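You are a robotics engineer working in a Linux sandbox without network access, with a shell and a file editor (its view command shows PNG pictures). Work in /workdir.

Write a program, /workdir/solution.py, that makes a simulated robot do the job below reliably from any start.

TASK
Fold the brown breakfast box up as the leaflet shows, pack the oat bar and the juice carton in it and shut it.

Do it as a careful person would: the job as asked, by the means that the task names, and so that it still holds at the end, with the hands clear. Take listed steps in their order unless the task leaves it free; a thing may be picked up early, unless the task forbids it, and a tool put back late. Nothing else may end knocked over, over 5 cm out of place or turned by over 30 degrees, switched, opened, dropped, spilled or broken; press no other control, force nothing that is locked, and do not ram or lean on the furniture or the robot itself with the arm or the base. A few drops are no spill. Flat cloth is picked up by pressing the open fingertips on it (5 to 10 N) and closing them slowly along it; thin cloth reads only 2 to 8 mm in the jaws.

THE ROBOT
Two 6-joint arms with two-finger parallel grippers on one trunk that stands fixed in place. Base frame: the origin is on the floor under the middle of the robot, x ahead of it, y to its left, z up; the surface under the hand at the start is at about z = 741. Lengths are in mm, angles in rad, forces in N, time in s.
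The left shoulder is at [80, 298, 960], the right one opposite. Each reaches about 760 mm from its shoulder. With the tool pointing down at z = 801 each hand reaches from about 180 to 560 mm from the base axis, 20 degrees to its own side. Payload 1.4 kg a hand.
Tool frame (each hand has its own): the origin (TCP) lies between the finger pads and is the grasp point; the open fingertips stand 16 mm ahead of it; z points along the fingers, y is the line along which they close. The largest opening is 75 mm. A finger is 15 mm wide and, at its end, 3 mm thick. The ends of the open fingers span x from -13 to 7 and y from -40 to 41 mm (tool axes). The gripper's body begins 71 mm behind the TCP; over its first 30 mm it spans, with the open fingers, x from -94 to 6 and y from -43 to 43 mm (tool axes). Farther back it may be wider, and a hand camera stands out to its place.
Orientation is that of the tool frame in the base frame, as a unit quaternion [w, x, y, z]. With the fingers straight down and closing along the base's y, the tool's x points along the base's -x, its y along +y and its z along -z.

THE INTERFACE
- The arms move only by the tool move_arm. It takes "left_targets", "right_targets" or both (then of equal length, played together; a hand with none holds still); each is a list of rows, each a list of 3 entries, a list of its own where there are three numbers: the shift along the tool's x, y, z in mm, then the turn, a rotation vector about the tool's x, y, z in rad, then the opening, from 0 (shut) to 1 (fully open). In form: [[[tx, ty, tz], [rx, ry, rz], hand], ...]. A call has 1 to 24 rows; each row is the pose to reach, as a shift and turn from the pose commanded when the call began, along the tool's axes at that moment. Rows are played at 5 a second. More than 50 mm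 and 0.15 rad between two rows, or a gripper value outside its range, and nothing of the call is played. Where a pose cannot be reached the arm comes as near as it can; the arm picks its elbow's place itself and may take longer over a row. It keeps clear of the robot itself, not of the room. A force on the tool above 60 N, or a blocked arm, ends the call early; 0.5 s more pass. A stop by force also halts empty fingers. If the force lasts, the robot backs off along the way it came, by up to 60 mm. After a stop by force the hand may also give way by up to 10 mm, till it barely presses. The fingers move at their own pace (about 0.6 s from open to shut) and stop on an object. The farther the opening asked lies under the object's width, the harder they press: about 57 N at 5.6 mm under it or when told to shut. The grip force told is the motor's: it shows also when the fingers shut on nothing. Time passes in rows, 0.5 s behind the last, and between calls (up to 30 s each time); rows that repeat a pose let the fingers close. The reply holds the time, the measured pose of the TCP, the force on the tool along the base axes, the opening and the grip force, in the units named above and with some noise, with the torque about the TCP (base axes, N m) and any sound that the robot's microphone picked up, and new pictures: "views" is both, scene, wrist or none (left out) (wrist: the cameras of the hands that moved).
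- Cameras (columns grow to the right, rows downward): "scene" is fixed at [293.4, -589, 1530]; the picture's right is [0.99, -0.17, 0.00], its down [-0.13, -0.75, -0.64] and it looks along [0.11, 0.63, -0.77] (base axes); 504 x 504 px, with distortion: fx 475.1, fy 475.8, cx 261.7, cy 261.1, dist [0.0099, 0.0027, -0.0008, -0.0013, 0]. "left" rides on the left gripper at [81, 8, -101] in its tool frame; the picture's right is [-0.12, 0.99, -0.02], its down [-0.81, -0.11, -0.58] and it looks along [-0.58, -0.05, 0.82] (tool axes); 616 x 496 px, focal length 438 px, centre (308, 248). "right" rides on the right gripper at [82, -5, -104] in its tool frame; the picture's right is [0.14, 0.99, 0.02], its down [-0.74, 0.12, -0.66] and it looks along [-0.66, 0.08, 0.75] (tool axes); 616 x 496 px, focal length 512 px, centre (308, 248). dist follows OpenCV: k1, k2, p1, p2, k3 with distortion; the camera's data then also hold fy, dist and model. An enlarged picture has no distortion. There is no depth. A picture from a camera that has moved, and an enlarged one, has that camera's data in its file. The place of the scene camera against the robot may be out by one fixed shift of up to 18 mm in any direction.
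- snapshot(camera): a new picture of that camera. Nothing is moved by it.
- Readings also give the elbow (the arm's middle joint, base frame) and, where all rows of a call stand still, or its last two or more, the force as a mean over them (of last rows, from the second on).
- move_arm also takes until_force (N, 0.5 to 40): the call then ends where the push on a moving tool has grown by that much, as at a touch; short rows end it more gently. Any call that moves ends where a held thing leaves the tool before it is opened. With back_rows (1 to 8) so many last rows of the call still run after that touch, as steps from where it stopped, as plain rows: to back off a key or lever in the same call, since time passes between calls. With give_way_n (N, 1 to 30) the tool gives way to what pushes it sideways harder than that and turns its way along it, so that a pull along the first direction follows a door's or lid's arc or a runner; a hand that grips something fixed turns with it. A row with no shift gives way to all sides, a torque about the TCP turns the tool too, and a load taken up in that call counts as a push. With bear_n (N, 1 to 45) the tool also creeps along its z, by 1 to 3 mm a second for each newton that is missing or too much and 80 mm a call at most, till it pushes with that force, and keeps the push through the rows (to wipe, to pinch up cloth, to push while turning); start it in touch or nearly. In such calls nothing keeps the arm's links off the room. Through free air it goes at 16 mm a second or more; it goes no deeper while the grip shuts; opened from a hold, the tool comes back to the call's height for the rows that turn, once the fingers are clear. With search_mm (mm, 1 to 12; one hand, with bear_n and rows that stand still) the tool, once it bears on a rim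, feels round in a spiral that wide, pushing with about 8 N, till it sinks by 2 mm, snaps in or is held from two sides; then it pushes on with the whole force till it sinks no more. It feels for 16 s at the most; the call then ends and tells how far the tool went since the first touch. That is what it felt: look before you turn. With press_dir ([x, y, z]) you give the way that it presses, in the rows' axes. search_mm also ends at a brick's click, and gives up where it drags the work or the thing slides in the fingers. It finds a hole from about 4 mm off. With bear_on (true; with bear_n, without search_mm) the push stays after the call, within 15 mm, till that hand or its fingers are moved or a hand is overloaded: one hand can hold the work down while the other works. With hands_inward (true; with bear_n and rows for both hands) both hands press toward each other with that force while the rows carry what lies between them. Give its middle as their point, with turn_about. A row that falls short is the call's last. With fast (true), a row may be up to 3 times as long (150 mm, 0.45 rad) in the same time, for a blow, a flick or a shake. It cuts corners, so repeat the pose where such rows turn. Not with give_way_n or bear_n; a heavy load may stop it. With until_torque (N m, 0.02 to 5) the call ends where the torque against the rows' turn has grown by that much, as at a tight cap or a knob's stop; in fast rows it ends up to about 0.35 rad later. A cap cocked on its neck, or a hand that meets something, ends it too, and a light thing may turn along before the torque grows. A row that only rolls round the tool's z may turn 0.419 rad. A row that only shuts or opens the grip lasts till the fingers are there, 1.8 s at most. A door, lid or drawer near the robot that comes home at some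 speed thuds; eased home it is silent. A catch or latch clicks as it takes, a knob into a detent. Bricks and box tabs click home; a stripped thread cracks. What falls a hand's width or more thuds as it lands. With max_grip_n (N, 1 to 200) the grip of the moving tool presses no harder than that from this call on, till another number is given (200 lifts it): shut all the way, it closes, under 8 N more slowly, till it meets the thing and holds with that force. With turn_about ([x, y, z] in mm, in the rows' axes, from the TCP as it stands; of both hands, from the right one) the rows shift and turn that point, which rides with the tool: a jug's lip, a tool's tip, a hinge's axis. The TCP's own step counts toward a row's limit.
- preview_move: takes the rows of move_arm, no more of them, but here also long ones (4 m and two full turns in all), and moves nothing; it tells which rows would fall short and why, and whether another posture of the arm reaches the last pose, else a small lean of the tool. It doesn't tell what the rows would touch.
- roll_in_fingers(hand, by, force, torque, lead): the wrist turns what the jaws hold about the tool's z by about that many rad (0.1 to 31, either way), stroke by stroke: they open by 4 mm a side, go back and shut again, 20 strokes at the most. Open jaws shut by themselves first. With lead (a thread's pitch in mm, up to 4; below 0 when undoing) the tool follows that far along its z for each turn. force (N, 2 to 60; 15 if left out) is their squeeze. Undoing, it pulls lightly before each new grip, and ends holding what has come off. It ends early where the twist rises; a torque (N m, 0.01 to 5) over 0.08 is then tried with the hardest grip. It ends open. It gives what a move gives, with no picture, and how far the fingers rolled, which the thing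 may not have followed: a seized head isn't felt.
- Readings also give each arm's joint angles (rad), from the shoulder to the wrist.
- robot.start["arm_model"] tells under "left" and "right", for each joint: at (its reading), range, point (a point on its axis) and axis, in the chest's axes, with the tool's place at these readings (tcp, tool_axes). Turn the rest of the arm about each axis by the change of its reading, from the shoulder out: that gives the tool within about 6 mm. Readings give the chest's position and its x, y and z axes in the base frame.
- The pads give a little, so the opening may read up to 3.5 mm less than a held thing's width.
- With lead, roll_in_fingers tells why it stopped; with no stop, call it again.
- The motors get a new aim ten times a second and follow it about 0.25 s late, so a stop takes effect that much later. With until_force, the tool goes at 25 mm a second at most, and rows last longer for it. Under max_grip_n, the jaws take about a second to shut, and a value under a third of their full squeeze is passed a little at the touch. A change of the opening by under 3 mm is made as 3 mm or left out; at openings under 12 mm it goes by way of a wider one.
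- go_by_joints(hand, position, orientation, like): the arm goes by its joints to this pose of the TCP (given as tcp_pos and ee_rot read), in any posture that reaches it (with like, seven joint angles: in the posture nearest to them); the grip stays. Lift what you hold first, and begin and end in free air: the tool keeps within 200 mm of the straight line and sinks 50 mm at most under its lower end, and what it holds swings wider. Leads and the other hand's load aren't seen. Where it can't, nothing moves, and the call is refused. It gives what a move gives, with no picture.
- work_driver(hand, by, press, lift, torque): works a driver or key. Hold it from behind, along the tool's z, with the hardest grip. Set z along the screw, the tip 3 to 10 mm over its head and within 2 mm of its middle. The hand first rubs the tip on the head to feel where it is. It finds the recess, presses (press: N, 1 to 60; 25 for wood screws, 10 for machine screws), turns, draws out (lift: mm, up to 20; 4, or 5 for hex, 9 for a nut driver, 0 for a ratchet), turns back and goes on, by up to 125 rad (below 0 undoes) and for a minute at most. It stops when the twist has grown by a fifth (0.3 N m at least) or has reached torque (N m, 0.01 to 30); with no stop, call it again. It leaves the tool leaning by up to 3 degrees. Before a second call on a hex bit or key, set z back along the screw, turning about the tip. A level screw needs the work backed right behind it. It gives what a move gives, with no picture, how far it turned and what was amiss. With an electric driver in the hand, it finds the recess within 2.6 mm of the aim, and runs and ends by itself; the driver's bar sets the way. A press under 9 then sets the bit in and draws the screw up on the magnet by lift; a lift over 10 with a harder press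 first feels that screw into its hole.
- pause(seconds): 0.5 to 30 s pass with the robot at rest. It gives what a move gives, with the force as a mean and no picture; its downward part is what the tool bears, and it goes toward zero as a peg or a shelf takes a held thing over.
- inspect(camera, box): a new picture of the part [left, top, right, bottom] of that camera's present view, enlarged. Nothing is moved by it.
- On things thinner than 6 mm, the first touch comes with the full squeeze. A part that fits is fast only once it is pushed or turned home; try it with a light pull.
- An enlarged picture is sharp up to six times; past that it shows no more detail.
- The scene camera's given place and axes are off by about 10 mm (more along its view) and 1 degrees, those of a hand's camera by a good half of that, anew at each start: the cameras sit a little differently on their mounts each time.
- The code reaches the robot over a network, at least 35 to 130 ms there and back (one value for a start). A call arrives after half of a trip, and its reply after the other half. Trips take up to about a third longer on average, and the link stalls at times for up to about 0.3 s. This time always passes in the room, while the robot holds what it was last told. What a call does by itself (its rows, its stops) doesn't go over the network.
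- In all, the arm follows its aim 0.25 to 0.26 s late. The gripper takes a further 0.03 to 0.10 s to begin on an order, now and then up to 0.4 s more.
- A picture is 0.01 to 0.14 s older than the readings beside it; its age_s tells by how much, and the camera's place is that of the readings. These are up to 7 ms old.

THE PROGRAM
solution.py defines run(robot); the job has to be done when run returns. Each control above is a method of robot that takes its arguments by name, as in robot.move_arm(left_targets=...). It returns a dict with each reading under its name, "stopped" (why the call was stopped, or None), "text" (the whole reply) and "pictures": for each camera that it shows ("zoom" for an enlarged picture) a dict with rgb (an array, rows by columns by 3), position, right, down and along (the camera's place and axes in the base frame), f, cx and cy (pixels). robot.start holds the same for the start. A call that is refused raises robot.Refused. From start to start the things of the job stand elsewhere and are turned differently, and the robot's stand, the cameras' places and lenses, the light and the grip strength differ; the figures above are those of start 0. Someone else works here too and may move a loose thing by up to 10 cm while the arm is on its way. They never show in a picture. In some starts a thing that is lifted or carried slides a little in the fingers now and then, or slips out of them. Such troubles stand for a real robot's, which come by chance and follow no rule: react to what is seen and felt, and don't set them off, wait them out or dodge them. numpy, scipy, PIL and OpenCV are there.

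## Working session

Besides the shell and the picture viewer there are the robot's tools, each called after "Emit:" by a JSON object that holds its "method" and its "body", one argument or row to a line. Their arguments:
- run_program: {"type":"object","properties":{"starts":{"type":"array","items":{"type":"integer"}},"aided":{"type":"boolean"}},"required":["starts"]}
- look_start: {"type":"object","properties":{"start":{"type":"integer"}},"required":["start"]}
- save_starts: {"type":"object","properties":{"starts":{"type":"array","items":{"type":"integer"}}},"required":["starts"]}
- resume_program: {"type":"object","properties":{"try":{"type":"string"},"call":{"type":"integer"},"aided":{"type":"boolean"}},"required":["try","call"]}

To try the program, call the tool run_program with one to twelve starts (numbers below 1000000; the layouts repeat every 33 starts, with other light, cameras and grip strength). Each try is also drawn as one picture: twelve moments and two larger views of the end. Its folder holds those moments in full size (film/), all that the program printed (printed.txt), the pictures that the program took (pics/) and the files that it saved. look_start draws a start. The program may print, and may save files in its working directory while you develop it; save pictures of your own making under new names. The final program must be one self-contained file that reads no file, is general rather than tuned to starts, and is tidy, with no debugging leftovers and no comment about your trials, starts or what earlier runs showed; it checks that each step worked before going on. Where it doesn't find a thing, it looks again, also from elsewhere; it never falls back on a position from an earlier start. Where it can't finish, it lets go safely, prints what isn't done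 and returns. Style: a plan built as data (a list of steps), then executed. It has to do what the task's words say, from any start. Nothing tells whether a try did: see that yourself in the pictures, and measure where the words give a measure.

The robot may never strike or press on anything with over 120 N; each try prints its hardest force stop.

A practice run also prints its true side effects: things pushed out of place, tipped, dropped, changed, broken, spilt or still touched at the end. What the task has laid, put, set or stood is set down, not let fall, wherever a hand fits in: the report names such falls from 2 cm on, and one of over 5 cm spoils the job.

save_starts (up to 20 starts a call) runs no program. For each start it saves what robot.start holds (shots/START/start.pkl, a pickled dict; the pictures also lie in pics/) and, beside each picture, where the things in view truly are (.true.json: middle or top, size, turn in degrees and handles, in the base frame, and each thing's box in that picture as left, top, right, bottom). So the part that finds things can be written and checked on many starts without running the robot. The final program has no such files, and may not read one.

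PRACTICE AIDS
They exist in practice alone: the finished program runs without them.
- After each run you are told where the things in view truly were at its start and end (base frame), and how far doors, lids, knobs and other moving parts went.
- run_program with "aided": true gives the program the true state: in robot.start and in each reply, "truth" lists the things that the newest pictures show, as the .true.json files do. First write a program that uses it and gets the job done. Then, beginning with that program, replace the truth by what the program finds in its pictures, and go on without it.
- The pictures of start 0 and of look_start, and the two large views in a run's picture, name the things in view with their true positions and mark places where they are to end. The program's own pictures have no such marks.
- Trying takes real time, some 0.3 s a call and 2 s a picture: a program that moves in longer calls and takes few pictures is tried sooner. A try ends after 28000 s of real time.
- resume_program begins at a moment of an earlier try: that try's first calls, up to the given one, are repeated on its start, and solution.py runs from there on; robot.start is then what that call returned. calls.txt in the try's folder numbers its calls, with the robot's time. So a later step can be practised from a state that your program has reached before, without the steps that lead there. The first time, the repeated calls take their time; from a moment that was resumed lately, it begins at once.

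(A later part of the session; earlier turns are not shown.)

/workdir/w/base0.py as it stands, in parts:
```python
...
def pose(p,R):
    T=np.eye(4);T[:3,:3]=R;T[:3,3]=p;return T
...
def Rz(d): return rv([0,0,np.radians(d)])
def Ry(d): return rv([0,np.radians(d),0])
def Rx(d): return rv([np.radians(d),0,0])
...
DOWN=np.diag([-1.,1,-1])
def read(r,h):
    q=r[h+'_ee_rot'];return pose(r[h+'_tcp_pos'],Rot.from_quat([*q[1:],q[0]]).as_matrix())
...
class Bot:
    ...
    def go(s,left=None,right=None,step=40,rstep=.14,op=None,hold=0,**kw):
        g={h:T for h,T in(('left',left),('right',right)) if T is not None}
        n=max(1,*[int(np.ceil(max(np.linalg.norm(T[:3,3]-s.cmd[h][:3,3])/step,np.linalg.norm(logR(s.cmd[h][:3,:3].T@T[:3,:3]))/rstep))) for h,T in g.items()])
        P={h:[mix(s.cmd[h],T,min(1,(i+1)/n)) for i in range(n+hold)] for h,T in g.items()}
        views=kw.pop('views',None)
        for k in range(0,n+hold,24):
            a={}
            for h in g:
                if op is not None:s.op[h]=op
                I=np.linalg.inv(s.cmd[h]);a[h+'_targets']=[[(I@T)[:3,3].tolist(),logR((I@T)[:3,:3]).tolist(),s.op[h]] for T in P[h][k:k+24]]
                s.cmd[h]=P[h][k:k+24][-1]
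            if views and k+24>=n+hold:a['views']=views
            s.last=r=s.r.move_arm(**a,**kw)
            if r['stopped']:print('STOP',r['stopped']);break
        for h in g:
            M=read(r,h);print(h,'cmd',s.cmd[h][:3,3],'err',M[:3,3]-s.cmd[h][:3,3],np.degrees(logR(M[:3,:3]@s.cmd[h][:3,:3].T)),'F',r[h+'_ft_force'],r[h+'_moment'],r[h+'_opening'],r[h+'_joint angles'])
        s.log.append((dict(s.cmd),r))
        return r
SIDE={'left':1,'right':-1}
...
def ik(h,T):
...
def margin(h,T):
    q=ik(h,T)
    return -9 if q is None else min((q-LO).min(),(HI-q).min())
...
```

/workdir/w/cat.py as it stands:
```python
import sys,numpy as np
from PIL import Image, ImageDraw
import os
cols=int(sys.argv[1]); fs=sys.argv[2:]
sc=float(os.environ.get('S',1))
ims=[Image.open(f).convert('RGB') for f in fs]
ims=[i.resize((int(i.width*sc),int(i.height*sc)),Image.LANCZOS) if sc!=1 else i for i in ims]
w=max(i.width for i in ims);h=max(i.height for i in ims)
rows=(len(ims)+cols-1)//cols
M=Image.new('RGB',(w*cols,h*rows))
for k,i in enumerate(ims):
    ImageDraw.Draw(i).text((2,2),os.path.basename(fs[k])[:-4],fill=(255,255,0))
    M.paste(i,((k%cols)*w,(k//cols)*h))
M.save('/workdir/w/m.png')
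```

View /workdir/w/m.png

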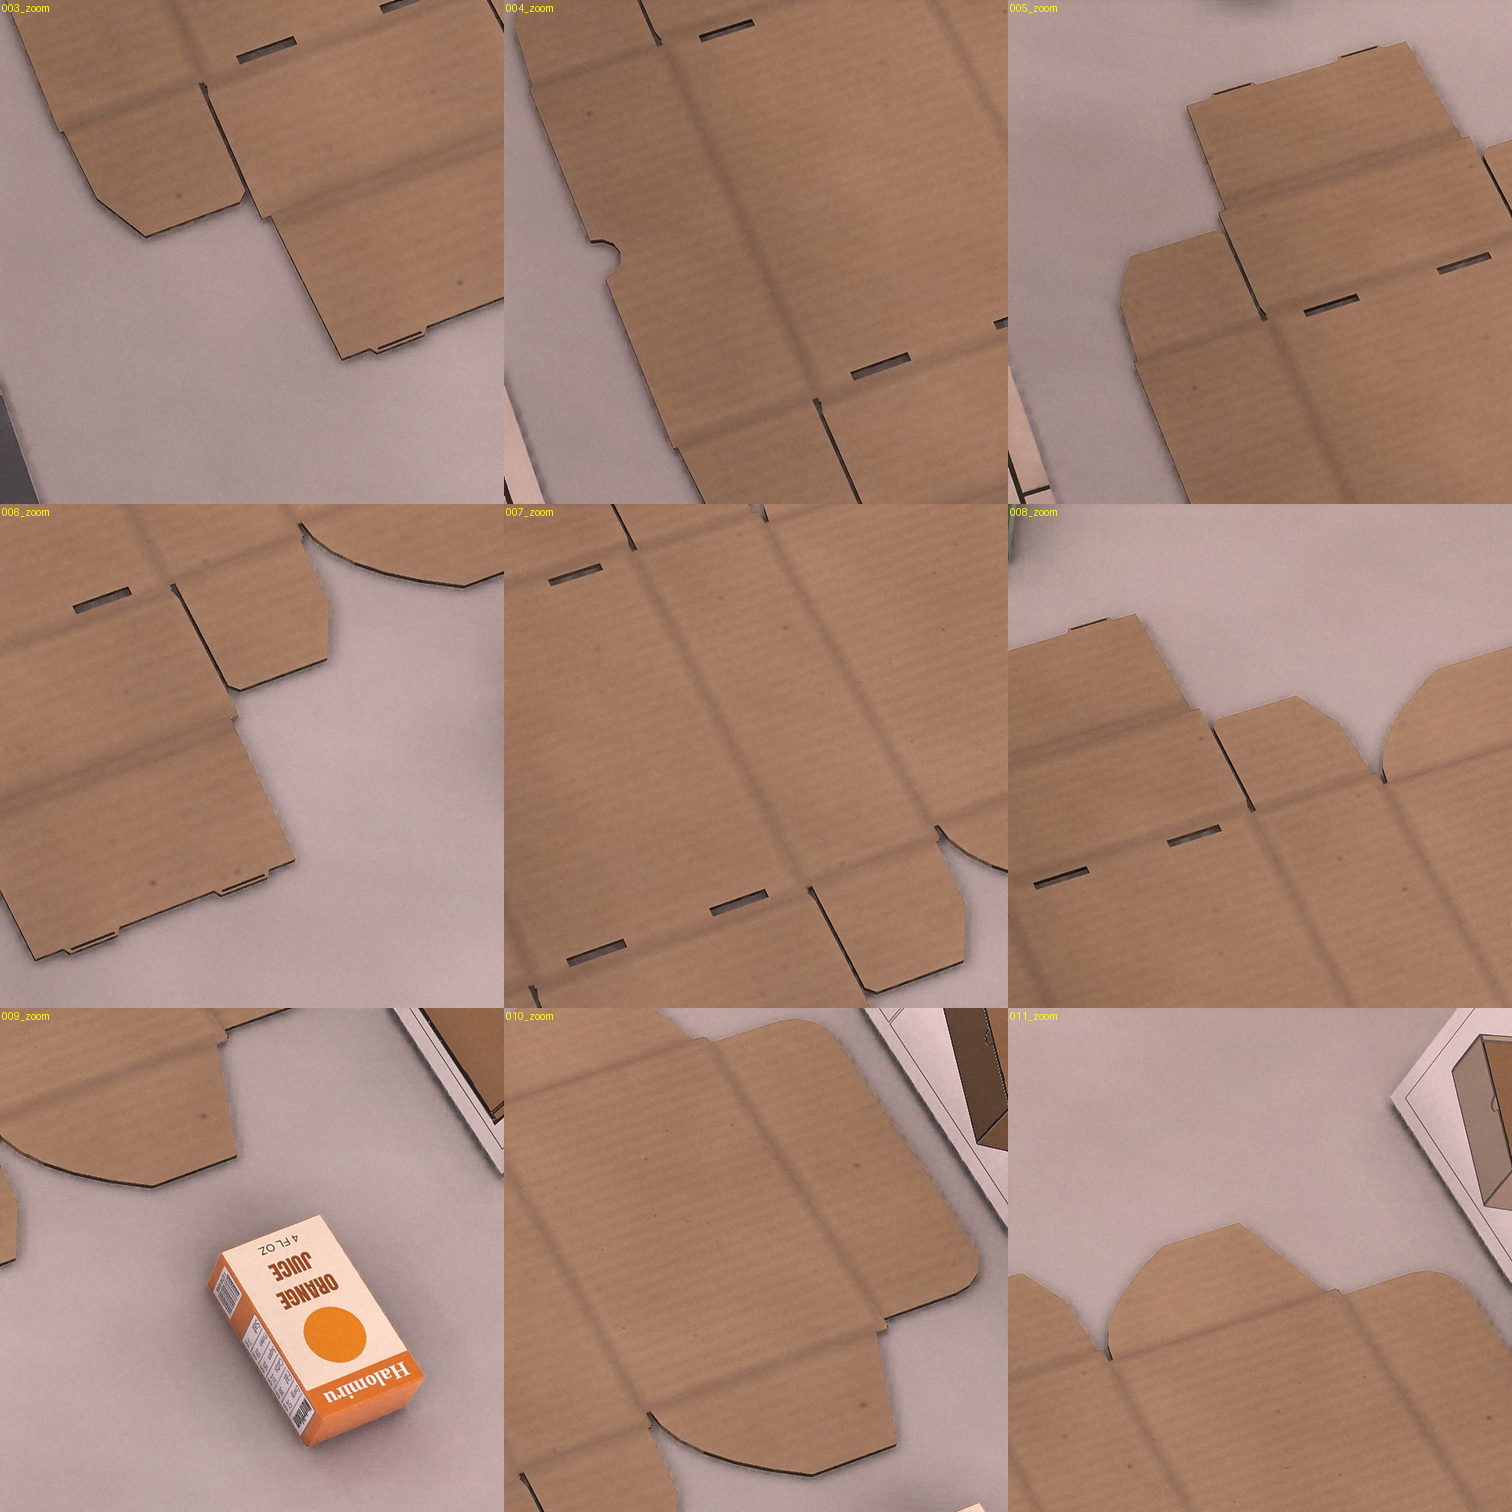

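```bash
cd /workdir; cat > w/mosaic.py <<'E'
import pickle,numpy as np,cv2
from scipy.optimize import minimize
from scipy.spatial.transform import Rotation as Rot
s,log,Z=pickle.load(open('/workdir/runs/003_start6/log.pkl','rb'))
a=np.radians(-86.3);R=np.array([[np.cos(a),-np.sin(a),0],[np.sin(a),np.cos(a),0],[0,0,1]]);c=np.array([405,51,735.5])
def mosaic(x,s):
    X,Y=np.meshgrid((np.arange(540*s)+.5)/s-270,345-(np.arange(495*s)+.5)/s)
    out=np.zeros(X.shape+(3,),'f');W=np.zeros(X.shape,'f')
    for z_ in Z[1:10]:
        p=z_['pictures']['zoom']
        P=(np.stack([X,Y,0*X],-1)@Rot.from_rotvec(x[:3]/300).as_matrix().T+x[3:])@R.T+c-p['position']
        z=P@p['along'];u=P@p['right']/z*p['f']+p['cx'];v=P@p['down']/z*p['f']+p['cy']
        w=np.clip(np.minimum(np.minimum(u,503-u),np.minimum(v,503-v)),0,50).astype('f')
        out+=cv2.remap(p['rgb'],u.astype('f'),v.astype('f'),cv2.INTER_LINEAR)*w[...,None];W+=w
    return out/np.maximum(W,1e-3)[...,None],W>0
def cost(x):
    m,ok=mosaic(x,1);b=np.clip(((m[...,0]-m[...,2])/(m.sum(-1)+1)-.04)/.1,0,1)*ok
    b=cv2.GaussianBlur(b,(0,0),1.5);g=cv2.GaussianBlur(m.mean(-1),(0,0),1.2)
    e=((b-b[:,::-1])**2).sum()
    from scipy.ndimage import map_coordinates as mc
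    t=np.linspace(-1,1,60);f=0
    for y in(-66.5,66.5,135.8,265.3): f+=mc(g,[344.5-y+0*t,269.5+90*t],order=1).mean()
    for xx in(-108.3,108.3,180.7,-180.7): f+=mc(g,[344.5+18*t,269.5+xx+0*t],order=1).mean()
    for xx in(-97,97): f+=mc(g,[144.5+50*t,269.5+xx+0*t],order=1).mean()
    return e+f*3
best=min((cost(np.array([0,0,0,dx,dy,0.])),dx,dy) for dx in range(-16,17,4) for dy in [0]);dx=best[1]
best=min((cost(np.array([0,0,0,dx,dy,0.])),dx,dy) for dy in range(-24,25,3));print(best)
r=minimize(cost,[0,0,0,best[1],best[2],0],method='Powell',options=dict(maxfev=900));print(r.x,r.fun)
m,_=mosaic(r.x,4);m=m.astype('uint8');cv2.imwrite('w/blank.png',m[...,::-1])
E
python3 w/mosaic.py; python3 - <<'E'
import cv2,numpy as np
m=cv2.imread('/workdir/w/blank.png').astype('f')
b=((m[...,2]-m[...,0])/(m.sum(-1)+1)>.1)&(m[...,2]>110)
cs,_=cv2.findContours(b.astype('uint8'),cv2.RETR_LIST,cv2.CHAIN_APPROX_NONE)
for c in sorted(cs,key=len)[::-1][:5]:
    p=cv2.approxPolyDP(c,2.2,True)[:,0].astype(float);print([(round((x+.5)/4-270,1),round(345-(y+.5)/4,1)) for x,y in p.tolist()])
g=cv2.GaussianBlur(m.mean(-1),(0,0),4)
from scipy.signal import find_peaks
print([345-(i+.5)/4 for i in find_peaks(-g[:,760:1400].mean(1),prominence=3)[0]])
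for y in (0,100,-100,200):print([(i+.5)/4-270 for i in find_peaks(-g[(345-y-18)*4:(345-y+18)*4].mean(0),prominence=4)[0].tolist()])
cv2.imwrite('/workdir/w/m.png',cv2.resize(m,None,fx=.45,fy=.45,interpolation=cv2.INTER_AREA))
E
```

```text
(np.float32(20900.615), -16, -12)
[ -5.67136948   8.72120811   1.20841736 -26.46044023 -10.19821477
   1.07935249] 5755.9863
[(-78.4, 326.4), (-86.1, 321.1), (-90.9, 313.6), (-92.4, 304.4), (-91.9, 266.9), (-92.6, 265.6), (-96.6, 264.9), (-97.6, 258.9), (-100.6, 257.1), (-155.1, 237.4), (-155.9, 235.9), (-155.9, 193.9), (-146.1, 176.4), (-136.1, 162.6), (-122.4, 148.9), (-115.9, 144.1), (-107.9, 140.1), (-97.4, 138.9), (-96.4, 136.6), (-103.4, 136.6), (-105.6, 133.6), (-141.9, 130.9), (-165.9, 117.4), (-166.1, 110.9), (-165.9, 74.1), (-162.1, 69.6), (-160.4, 70.4), (-105.1, 70.4), (-104.1, 67.6), (-108.9, 66.9), (-114.1, 68.4), (-158.9, 68.1), (-163.6, 68.9), (-175.9, 68.1), (-176.4, 64.6), (-177.1, 64.1), (-248.1, 60.9), (-248.1, 49.6), (-250.9, 46.6), (-250.9, 24.6), (-248.1, 22.1), (-248.1, -21.1), (-250.9, -23.4), (-250.6, -29.1), (-250.6, -24.4), (-249.1, -24.6), (-248.9, -43.1), (-250.1, -44.4), (-250.6, -42.9), (-250.9, -45.1), (-248.1, -47.6), (-247.9, -59.6), (-245.4, -60.4), (-238.1, -59.9), (-176.1, -62.6), (-175.6, -63.9), (-176.9, -63.6), (-175.4, -67.4), (-174.4, -67.4), (-175.4, -67.4), (-175.6, -66.1), (-173.6, -66.9), (-113.1, -66.9), (-107.9, -65.4), (-104.4, -66.1), (-103.9, -68.6), (-105.4, -69.4), (-161.6, -68.9), (-165.6, -72.4), (-165.6, -116.4), (-140.6, -129.9), (-126.4, -130.4), (-122.6, -131.4), (-120.4, -130.9), (-108.9, -132.4), (-105.1, -131.9), (-103.9, -132.9), (-104.1, -134.4), (-37.6, -133.9), (-16.6, -134.6), (-11.9, -134.1), (-9.4, -127.6), (-6.1, -124.6), (-1.4, -123.4), (4.4, -124.9), (7.9, -128.4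), (9.4, -133.1), (10.9, -134.6), (103.6, -134.6), (104.1, -132.4), (140.9, -129.6), (164.6, -116.9), (164.6, -73.1), (160.9, -69.4), (104.4, -69.4), (103.9, -66.9), (107.9, -65.9), (111.4, -67.1), (173.9, -67.4), (176.6, -67.1), (175.6, -64.6), (176.1, -63.1), (247.9, -60.1), (247.9, -48.4), (251.1, -45.4), (251.1, -23.6), (248.1, -21.4), (248.1, 22.4), (251.1, 24.6), (251.6, 46.4), (248.1, 49.1), (248.6, 60.9), (241.6, 61.9), (177.1, 64.1), (176.4, 68.1), (172.4, 68.6), (111.9, 68.4), (107.4, 66.9), (103.9, 67.9), (104.4, 70.4), (161.1, 70.6), (165.1, 74.6), (165.1, 117.9), (140.4, 131.4), (104.6, 133.9), (102.9, 136.4), (96.6, 136.4), (96.1, 137.1), (96.6, 139.1), (105.6, 140.4), (115.4, 144.9), (124.6, 151.9), (136.1, 164.6), (147.9, 181.6), (154.9, 194.6), (154.6, 237.1), (155.4, 237.4), (153.6, 238.6), (97.1, 259.1), (97.4, 264.6), (94.6, 266.4), (90.9, 266.6), (90.9, 306.6), (89.4, 314.4), (84.6, 322.4), (77.6, 326.9), (69.6, 328.6), (-68.4, 328.1)]
[(196.6, 256.9), (196.6, 206.9), (197.6, 204.6), (209.1, 191.9), (217.4, 191.4), (246.1, 192.1), (240.1, 192.6), (231.9, 202.6), (231.1, 204.6), (269.9, 205.4), (269.9, 207.4), (198.4, 206.1), (197.6, 207.1), (197.4, 249.4)]
[(226.4, 246.9), (224.9, 245.6), (225.1, 243.4), (226.4, 242.4), (224.9, 241.6), (224.9, 236.4), (226.4, 234.9), (225.1, 234.1), (225.1, 227.6), (227.4, 227.1), (225.1, 225.6), (225.1, 218.9), (227.1, 218.1), (227.4, 219.6), (228.6, 219.9), (229.6, 218.1), (231.6, 220.1), (232.1, 218.6), (233.6, 218.1), (234.4, 219.1), (234.1, 221.9), (232.4, 222.4), (234.1, 223.6), (234.1, 225.6), (231.6, 227.4), (234.1, 227.9), (233.1, 229.6), (234.1, 230.4), (233.9, 231.9), (226.4, 232.4), (234.1, 233.6), (233.6, 236.6), (228.6, 237.4), (231.9, 237.4), (233.9, 238.4), (233.9, 241.6), (232.4, 242.4), (233.9, 243.9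), (233.9, 245.6), (231.4, 247.1)]
[(269.9, 259.4), (223.1, 258.4)]
[(212.6, 242.9), (210.9, 241.1), (210.9, 239.9), (212.9, 238.1), (211.1, 236.6), (211.1, 234.6), (212.1, 233.6), (211.1, 232.9), (211.1, 231.4), (214.4, 230.9), (211.1, 229.4), (211.4, 227.1), (212.6, 226.1), (211.1, 225.1), (211.1, 222.4), (213.4, 221.9), (213.4, 223.1), (214.6, 223.6), (215.9, 221.9), (217.9, 223.9), (218.1, 222.4), (219.6, 221.9), (220.4, 222.6), (220.4, 225.4), (218.6, 226.1), (220.1, 227.1), (220.1, 229.4), (217.9, 231.1), (220.1, 231.4), (220.1, 234.9), (214.4, 235.6), (219.6, 235.9), (220.1, 237.6), (219.1, 238.1), (220.1, 238.6), (220.1, 239.9), (215.1, 240.4), (215.6, 242.4)]
[np.float64(326.375), np.float64(265.125), np.float64(135.625), np.float64(67.375), np.float64(-65.375), np.float64(-125.375), np.float64(-134.625)]
[-182.625, -148.625, -107.375, 56.875, 106.875, 175.625, 248.875]
[-103.875, 102.125, 165.875]
[-104.125, -28.625, 76.875, 103.875, 165.625]
[-95.875, -21.125, 95.125, 155.625, 195.375, 230.125, 249.375][ WARN:0@1.035] global loadsave.cpp:1063 imwrite_ Unsupported depth image for selected encoder is fallbacked to CV_8U.
```

View /workdir/w/m.png

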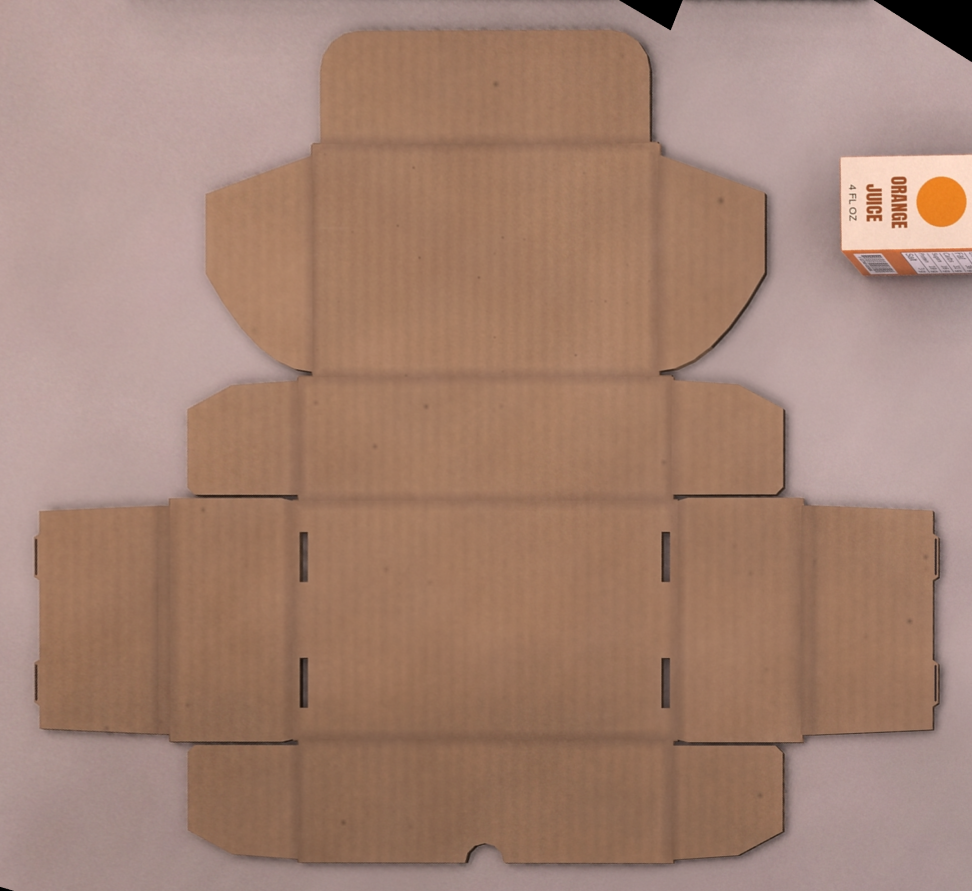

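```bash
cd /workdir; python3 - <<'E'
s=open('/workdir/w/base0.py').read()
s=s.replace("        views=kw.pop('views',None)\n","        views=kw.pop('views',None)\n        m=min(margin(h,T) for h in P for T in P[h])\n        if m<.05:print('UNREACHABLE',m,[T[:3,3] for T in g.values()]);return None\n")
s+='''
def zoom(robot,P,half,p=None):
    p=p or robot.start['pictures']['scene'];d=np.array(P)-p['position'];z=d@p['along']
    u=d@p['right']/z*p['f']+p['cx'];v=d@p['down']/z*p['f']+p['cy']
    u=np.clip(u,half,504-half);v=np.clip(v,half,504-half)
    return robot.inspect(camera='scene',box=[int(u-half),int(v-half),int(u+half),int(v+half)])
'''
open('/workdir/w/base0.py','w').write(s)
E
cat w/base0.py > solution.py; cat >> solution.py <<'E'
def run(robot):
    b=Bot(robot);Z=[]
    home=dict(left=pose([280,420,930],Rz(20)@DOWN),right=pose([280,-420,930],Rz(-20)@DOWN))
    b.go(**home)
    for h,s in (('left',1),('right',-1)):
        for p,R in [([330,200,920],Ry(15)),([370,130,880],Ry(15)),([420,80,860],Rz(-45)@Ry(10)),([400,50,900],Rz(-90)@Ry(0)),([400,150,830],Rz(-90)@Ry(-20)),([380,100,820],Rz(30)@Ry(0)),([540,150,850],Rz(-20)@Ry(-10)),([420,150,820],Rz(0)@Rx(-40)),([420,150,820],Rz(-90)@Ry(-45)),([300,100,850],Rz(-30)@Ry(15)),([280,0,800],Rz(-10)@Ry(0)),([500,100,790],Rz(-100)@Ry(0)),([330,200,920],Ry(15))]:
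            p=[p[0],20+s*(p[1]-20),p[2]];M=np.diag([1,s,1])
            b.go(**{h:pose(p,M@R@M@DOWN)},views='wrist',hold=2)
        b.go(**home)
    for R,op in [(Rz(-17)@Rx(-55),1),(Rz(-17)@Rx(-55)@Rz(-70),1),(Rz(-17)@Rx(-55)@Rz(-70),0),(Rz(-17)@Rx(-55)@Rz(-35),0),(Rz(-17)@Rx(-55),0),(Rz(-17)@Rx(-55)@Rz(90),0.4)]:
        T=pose([400,0,880],R@DOWN)
        b.go(left=T,op=op,hold=4,views='wrist');Z.append(zoom(robot,(T@[-10,0,-50,1])[:3],65))
    pickle.dump((robot.start,b.log,Z),open('log.pkl','wb'))
E
```

```text
(no output)
```

Emit:
{"method": "run_program", "body": {
  "starts": [6]
}}

```text
start 6: the program ran to its end; ended at 89 s after 38 calls; force stops 0; side effects: none; picture: runs/004_start6/film.png
truly, at the start (base frame, mm): brown breakfast box middle [405.0, 51.0, 734.0], turned -86.0 degrees; oat bar middle [398.0, 422.0, 742.0], turned -111.0 degrees; brown breakfast box inside top [409.0, 51.0, 735.0], turned -86.0 degrees; juice carton middle [639.0, -189.0, 748.0], turned -176.0 degrees; brown breakfast box left front ear middle [297.0, 179.0, 734.0], turned to -0.0 degrees (shut 90.0, open 0.0); brown breakfast box left outer wall middle [396.0, 194.0, 734.0], turned to 0.0 degrees (shut 90.0, open 0.0); brown breakfast box left wall top middle [393.0, 231.0, 734.0], turned to 0.0 degrees (shut 90.0, open 0.0); brown breakfast box left inner wall middle [391.0, 269.0, 734.0], turned to 0.0 degrees (shut 90.0, open 0.0); brown breakfast box front wall middle [304.0, 45.0, 734.0], turned to 0.0 degrees (shut 90.0, open 0.0); brown breakfast box left back ear middle [496.0, 192.0, 734.0], turned to 0.0 degrees (shut 90.0, open 0.0); brown breakfast box back wall middle [506.0, 57.0, 734.0], turned to -0.0 degrees (shut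 90.0, open 0.0); brown breakfast box right inner wall middle [418.0, -167.0, 734.0], turned to 0.0 degrees (shut 90.0, open 0.0); brown breakfast box right front ear middle [314.0, -90.0, 734.0], turned to -0.0 degrees (shut 90.0, open 0.0); brown breakfast box right outer wall middle [414.0, -92.0, 734.0], turned to 0.0 degrees (shut 90.0, open 0.0); brown breakfast box right wall top middle [416.0, -130.0, 734.0], turned to 0.0 degrees (shut 90.0, open 0.0); brown breakfast box left lid wing middle [598.0, 186.0, 734.0], turned to 0.0 degrees (shut 90.0, open 0.0)
truly, at the end (base frame, mm): brown breakfast box middle [405.0, 51.0, 734.0], turned -86.0 degrees; oat bar middle [398.0, 422.0, 742.0], turned -111.0 degrees; brown breakfast box inside top [409.0, 51.0, 735.0], turned -86.0 degrees; juice carton middle [639.0, -189.0, 748.0], turned -176.0 degrees; brown breakfast box right outer wall middle [414.0, -92.0, 734.0], turned to 0.0 degrees (shut 90.0, open 0.0); brown breakfast box front wall middle [304.0, 45.0, 734.0], turned to 0.0 degrees (shut 90.0, open 0.0); brown breakfast box back wall middle [506.0, 57.0, 734.0], turned to -0.0 degrees (shut 90.0, open 0.0); brown breakfast box right front ear middle [314.0, -90.0, 734.0], turned to -0.0 degrees (shut 90.0, open 0.0); brown breakfast box right wall top middle [416.0, -130.0, 734.0], turned to 0.0 degrees (shut 90.0, open 0.0); brown breakfast box right back ear middle [513.0, -77.0, 734.0], turned to 0.0 degrees (shut 90.0, open 0.0); brown breakfast box right inner wall middle [418.0, -167.0, 734.0], turned to 0.0 degrees (shut 90.0, open 0.0); brown breakfast box left outer wall middle [396.0, 194.0, 734.0], turned to 0.0 degrees (shut 90.0, open 0.0); brown breakfast box left front ear middle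 [297.0, 179.0, 734.0], turned to -0.0 degrees (shut 90.0, open 0.0); brown breakfast box left back ear middle [496.0, 192.0, 734.0], turned to 0.0 degrees (shut 90.0, open 0.0); brown breakfast box lid middle [605.0, 64.0, 734.0], turned to 0.0 degrees (shut 90.0, open 0.0); brown breakfast box right lid wing middle [614.0, -59.0, 734.0], turned to 0.0 degrees (shut 90.0, open 0.0)
truly, parts that move: brown breakfast box left front ear turns from 90 (shut) to 0 (open) degrees: -0 at the start, -0 to -0 on the way, -0 at the end; brown breakfast box left outer wall turns from 90 (shut) to 0 (open) degrees: 0 at the start, 0 to 0 on the way, 0 at the end; brown breakfast box left wall top turns from 90 (shut) to 0 (open) degrees: 0 at the start, 0 to 0 on the way, 0 at the end; brown breakfast box left inner wall turns from 90 (shut) to 0 (open) degrees: 0 at the start, 0 to 0 on the way, 0 at the end; brown breakfast box front wall turns from 90 (shut) to 0 (open) degrees: 0 at the start, 0 to 0 on the way, 0 at the end; brown breakfast box left back ear turns from 90 (shut) to 0 (open) degrees: 0 at the start, 0 to 0 on the way, 0 at the end; brown breakfast box back wall turns from 90 (shut) to 0 (open) degrees: -0 at the start, -0 to -0 on the way, -0 at the end; brown breakfast box right inner wall turns from 90 (shut) to 0 (open) degrees: 0 at the start, 0 to 0 on the way, 0 at the end
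 820.] err [1.2 0.2 5.2] [ 1.7 -0.7  0.6] F [-6.0, -3.4, 0.0] [0.13, -0.02, 0.09] 75.1 [0.538, 0.67, 0.0, 1.557, 0.89, 1.55, 1.051]
right cmd [ 540. -110.  850.] err [4.6 2.  8.6] [ 0.6 -1.9 -0.8] F [-6.5, -2.8, -0.6] [0.0, -0.09, -0.06] 75.1 [0.377, 1.208, 0.0, 0.408, 1.316, 1.581, 0.04]
right cmd [ 420. -110.  820.] err [ -4.4  -1.8 -12.3] [-1.8  1.8  0.8] F [5.7, -0.2, -2.0] [-0.12, 0.04, 0.04] 75.1 [0.209, 0.742, 0.0, 1.679, 0.6, 0.913, 0.25]
right cmd [ 420. -110.  820.] err [ -3.2  -6.7 -10.8] [-1.8  2.6 -1.2] F [5.0, 0.7, -1.2] [-0.08, 0.1, -0.03] 75.1 [0.274, 0.552, 0.0, 1.908, 0.457, 0.845, -1.171]
right cmd [300. -60. 850.] err [1.8 1.7 3.3] [ 2.2 -0.4  0.1] F [-4.5, -4.1, -0.3] [0.13, 0.0, 0.01] 75.1 [0.726, 0.737, 0.0, 1.393, 1.237, 1.496, 0.187]
right cmd [280.  40. 800.] err [ 0.8  2.6 13.2] [1.2 0.3 0.6] F [0.4, 0.5, 2.6] [-0.03, 0.11, 0.02] 75.1 [0.92, 0.764, 0.0, 1.442, 0.922, 1.553, 0.733]
right cmd [500. -60. 790.] err [0.9 5.6 8.1] [ 1.6 -1.2 -0.6] F [-9.7, -6.2, 0.1] [0.12, -0.06, -0.07] 75.1 [0.585, 1.166, 0.0, 0.742, 1.203, 1.559, -1.15]
right cmd [ 330. -160.  920.] err [ 6.8  0.7 -9.7] [-0.8 -0.6  1.3] F [5.6, 2.3, -0.3] [-0.03, -0.11, 0.07] 75.1 [0.38, 0.557, 0.0, 1.461, 1.365, 1.496, 0.351]
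left cmd [280. 420. 930.] err [ 0.8 -4.1 -2.8] [-1.4  1.2  0.9] F [3.9, 1.3, -0.6] [-0.04, 0.01, 0.06] 75.1 [-0.471, 0.129, 0.0, 1.904, 1.138, 1.56, -0.108]
right cmd [ 280. -420.  930.] err [ 0.   6.2 -1.5] [ 1.5  1.7 -1.5] F [3.9, -1.8, 1.2] [0.15, 0.06, -0.09] 75.1 [-0.468, 0.131, 0.0, 1.899, 1.148, 1.56, -0.094]
left cmd [400.   0. 880.] err [-3.2  3.1  3.9] [ 1.  -0.6 -0.1] F [-6.4, 2.4, 0.7] [0.1, -0.04, -0.01] 75.1 [0.408, 0.796, 0.0, 1.379, 0.813, 0.639, 0.183]
left cmd [400.   0. 880.] err [  0.    4.6 -12.8] [1.7 2.7 1.4] F [6.2, -0.4, -1.5] [0.09, 0.11, 0.02] 75.1 [0.463, 0.689, 0.0, 1.504, 0.744, 0.639, -0.902]
left cmd [400.   0. 880.] err [  0.    4.4 -13.1] [1.5 2.3 1. ] F [3.6, -0.7, -1.7] [0.04, 0.03, 0.01] 0.0 [0.463, 0.689, 0.0, 1.504, 0.744, 0.639, -0.911]
left cmd [400.   0. 880.] err [-1.5 -2.2  3.3] [-0.  -2.  -0.8] F [-4.1, 0.8, -0.2] [-0.04, -0.09, 0.01] 0.0 [0.452, 0.731, 0.0, 1.412, 0.771, 0.639, -0.372]
left cmd [400.   0. 880.] err [-2.  -0.7  3.7] [ 0.2 -2.3 -1.1] F [-7.6, -0.1, -0.9] [0.06, -0.1, -0.02] 0.0 [0.417, 0.794, 0.0, 1.377, 0.794, 0.639, 0.171]
left cmd [400.   0. 880.] err [ -4.5  -0.9 -16.1] [ 1.6  1.2 -1.1] F [5.7, -1.2, -2.3] [0.08, -0.06, -0.03] 30.0 [0.368, 0.782, 0.0, 1.651, 0.665, 0.632, 1.662]
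```

```bash
cd /workdir; python3 w/cat.py 3 $(ls runs/004_start6/pics/*zoom.png)
```

```text
(no output)
```

View /workdir/w/m.png

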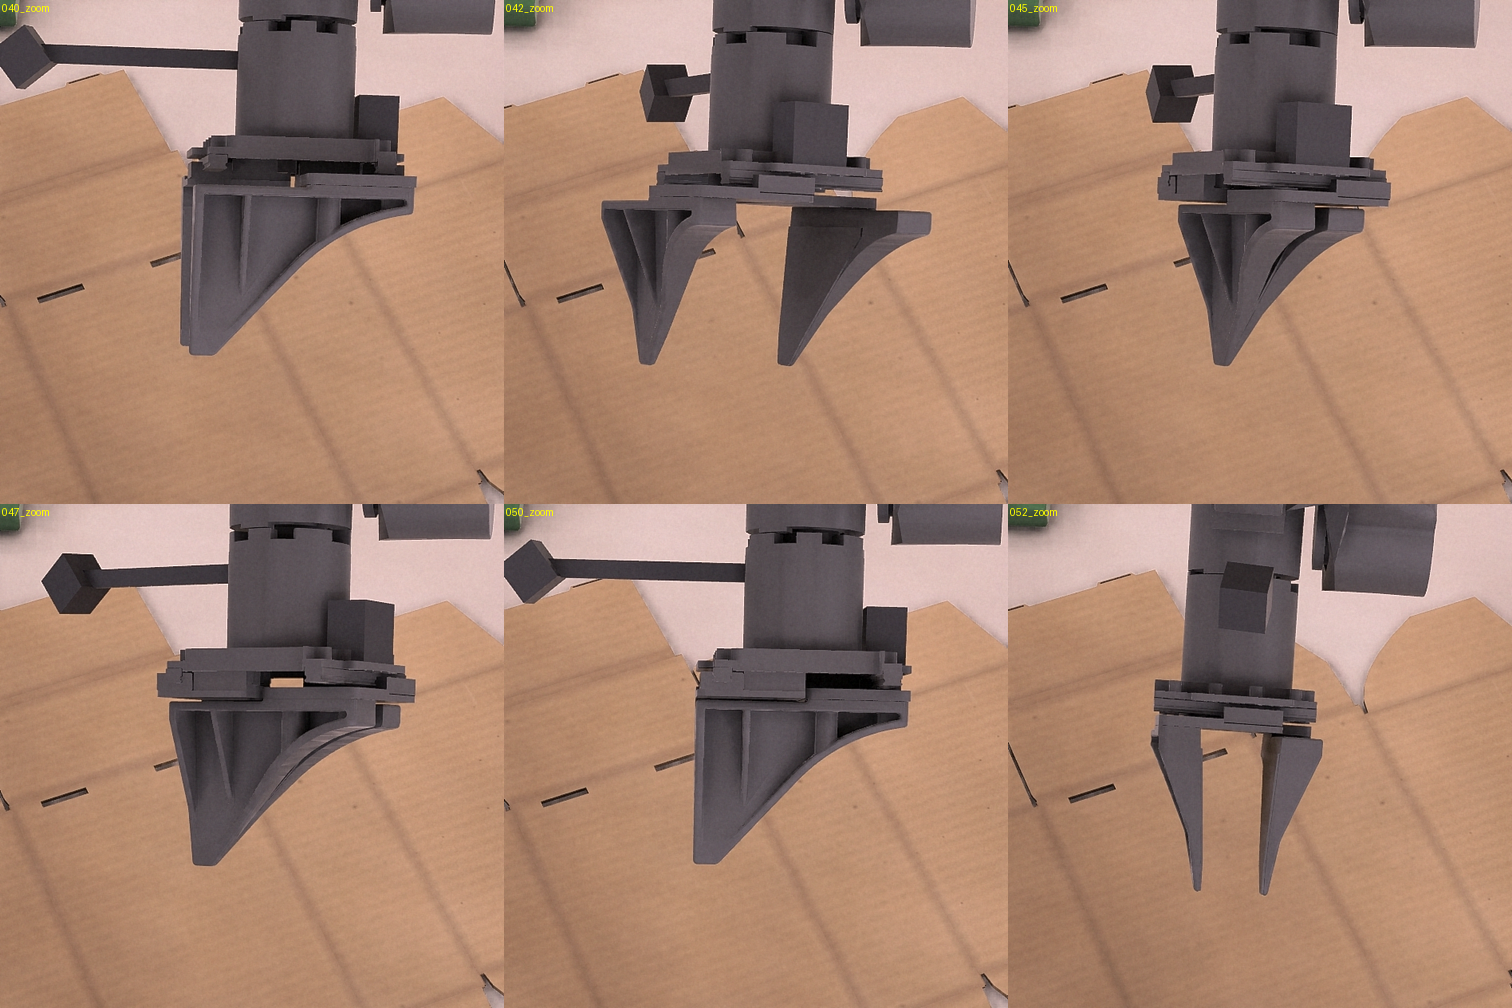

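```bash
cd /workdir; python3 - <<'E'
exec(open('/workdir/w/base0.py').read())
np.set_printoptions(precision=0)
s,log,Z=pickle.load(open('/workdir/runs/004_start6/log.pkl','rb'))
for h in SIDE:
  prev=ik(h,read(s,h))
  for c,r in log:
    q=ik(h,c[h])
    if abs(q-prev).max()>1e-6: print(h,1000*(ik(h,read(r,h))-q),np.sign(q-prev)*(abs(q-prev)>.04))
    prev=q
E
S=0.6 python3 w/cat.py 5 $(ls runs/004_start6/pics/*left.png | head -15)
```

```text
left [ 10. -17.   4.  21.  21.  33.] [-1. -0.  1. -1. -0. -1.]
left [ -1. -23.  25. -24.  17. -16.] [ 1.  1. -1.  1. -1.  1.]
left [ -7. -26.  23. -21.  18. -18.] [ 1.  1. -1. -0. -0.  1.]
left [ -9.  41. -17.  18. -19.  16.] [ 1. -0. -1. -1.  1. -1.]
left [-1. 36. -5.  6. 19. 12.] [-1. -1.  1. -1. -1. -1.]
left [ -7. -21.  15. -16. -17. -16.] [ 1.  1. -1.  1.  1.  1.]
left [  2. -31.  14. -13.  10.  14.] [-1.  1. -1.  1. -0. -1.]
left [  6.  34.  -9.  19.  23. -15.] [-1. -1.  1. -1. -1.  1.]
left [-7. 29. -9. 17. 18. 19.] [ 1. -1.  1. -1. -1. -1.]
left [ -7. -25.  18. -18. -17. -17.] [ 1.  1. -1.  1.  1.  1.]
left [ -8. -22.  -7.  10. -20. -20.] [ 1.  0.  1. -1.  0.  1.]
left [  5. -27.  12. -12. -12.  19.] [-1.  1. -1.  1.  0. -1.]
left [  8.  29. -16. -15.  21. -19.] [-1. -1.  1.  1. -1.  1.]
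left [  7.  25. -11.  21. -11.  36.] [-1. -1.  1. -1.  1. -1.]
left [  1. -26.  18.  11.  20.  -8.] [ 1.  1. -1. -1. -1.  1.]
left [-7. 34. -9.  9. 10. 26.] [ 1. -1.  1. -1.  0. -1.]
left [ 10. -23.  18. -18.  13. -11.] [-0.  1. -1.  1. -0.  1.]
left [  8. -25.  14.  -6.  17. -24.] [-0.  1. -0.  0. -0.  1.]
left [  8.  41. -16.  20.  17. -20.] [-1. -1.  1. -1. -0.  1.]
right [  4.  26. -18.  30.  19. -20.] [-0. -1.  1. -1. -0.  1.]
right [  5. -28.  35. -31.  14.  -7.] [ 1.  1. -1.  1. -1.  1.]
right [ -4. -29.  32. -30.  16. -11.] [ 1.  1. -1.  0. -0.  1.]
right [  9.  31. -11.  21.  20.  14.] [-0. -1.  1. -1. -1. -1.]
right [ -8. -25.  21. -22. -20. -18.] [ 1.  1. -1.  1.  1.  1.]
right [  1. -47.  61. -48.   5.  14.] [-1.  1. -1.  1.  0. -1.]
right [  6.  37. -20.  29.  24. -14.] [-1. -1.  1. -1. -1.  1.]
right [ -6.  30. -14.  27.  21.  13.] [ 1. -1.  1. -1. -1. -1.]
right [ -8. -24.  18. -23. -22. -16.] [ 1.  1. -1.  1.  1.  1.]
right [ -4. -23. -16.  25. -18. -13.] [ 1.  0.  1. -1.  1.  1.]
right [  4. -35.  33. -30. -11.  15.] [-1.  1. -1.  1.  0. -1.]
right [  6.  31. -13. -23.  20. -11.] [-1. -1.  1.  1. -1.  1.]
right [ 10.  27. -17.  28. -10.  35.] [-1. -1.  1. -1.  1. -1.]
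```

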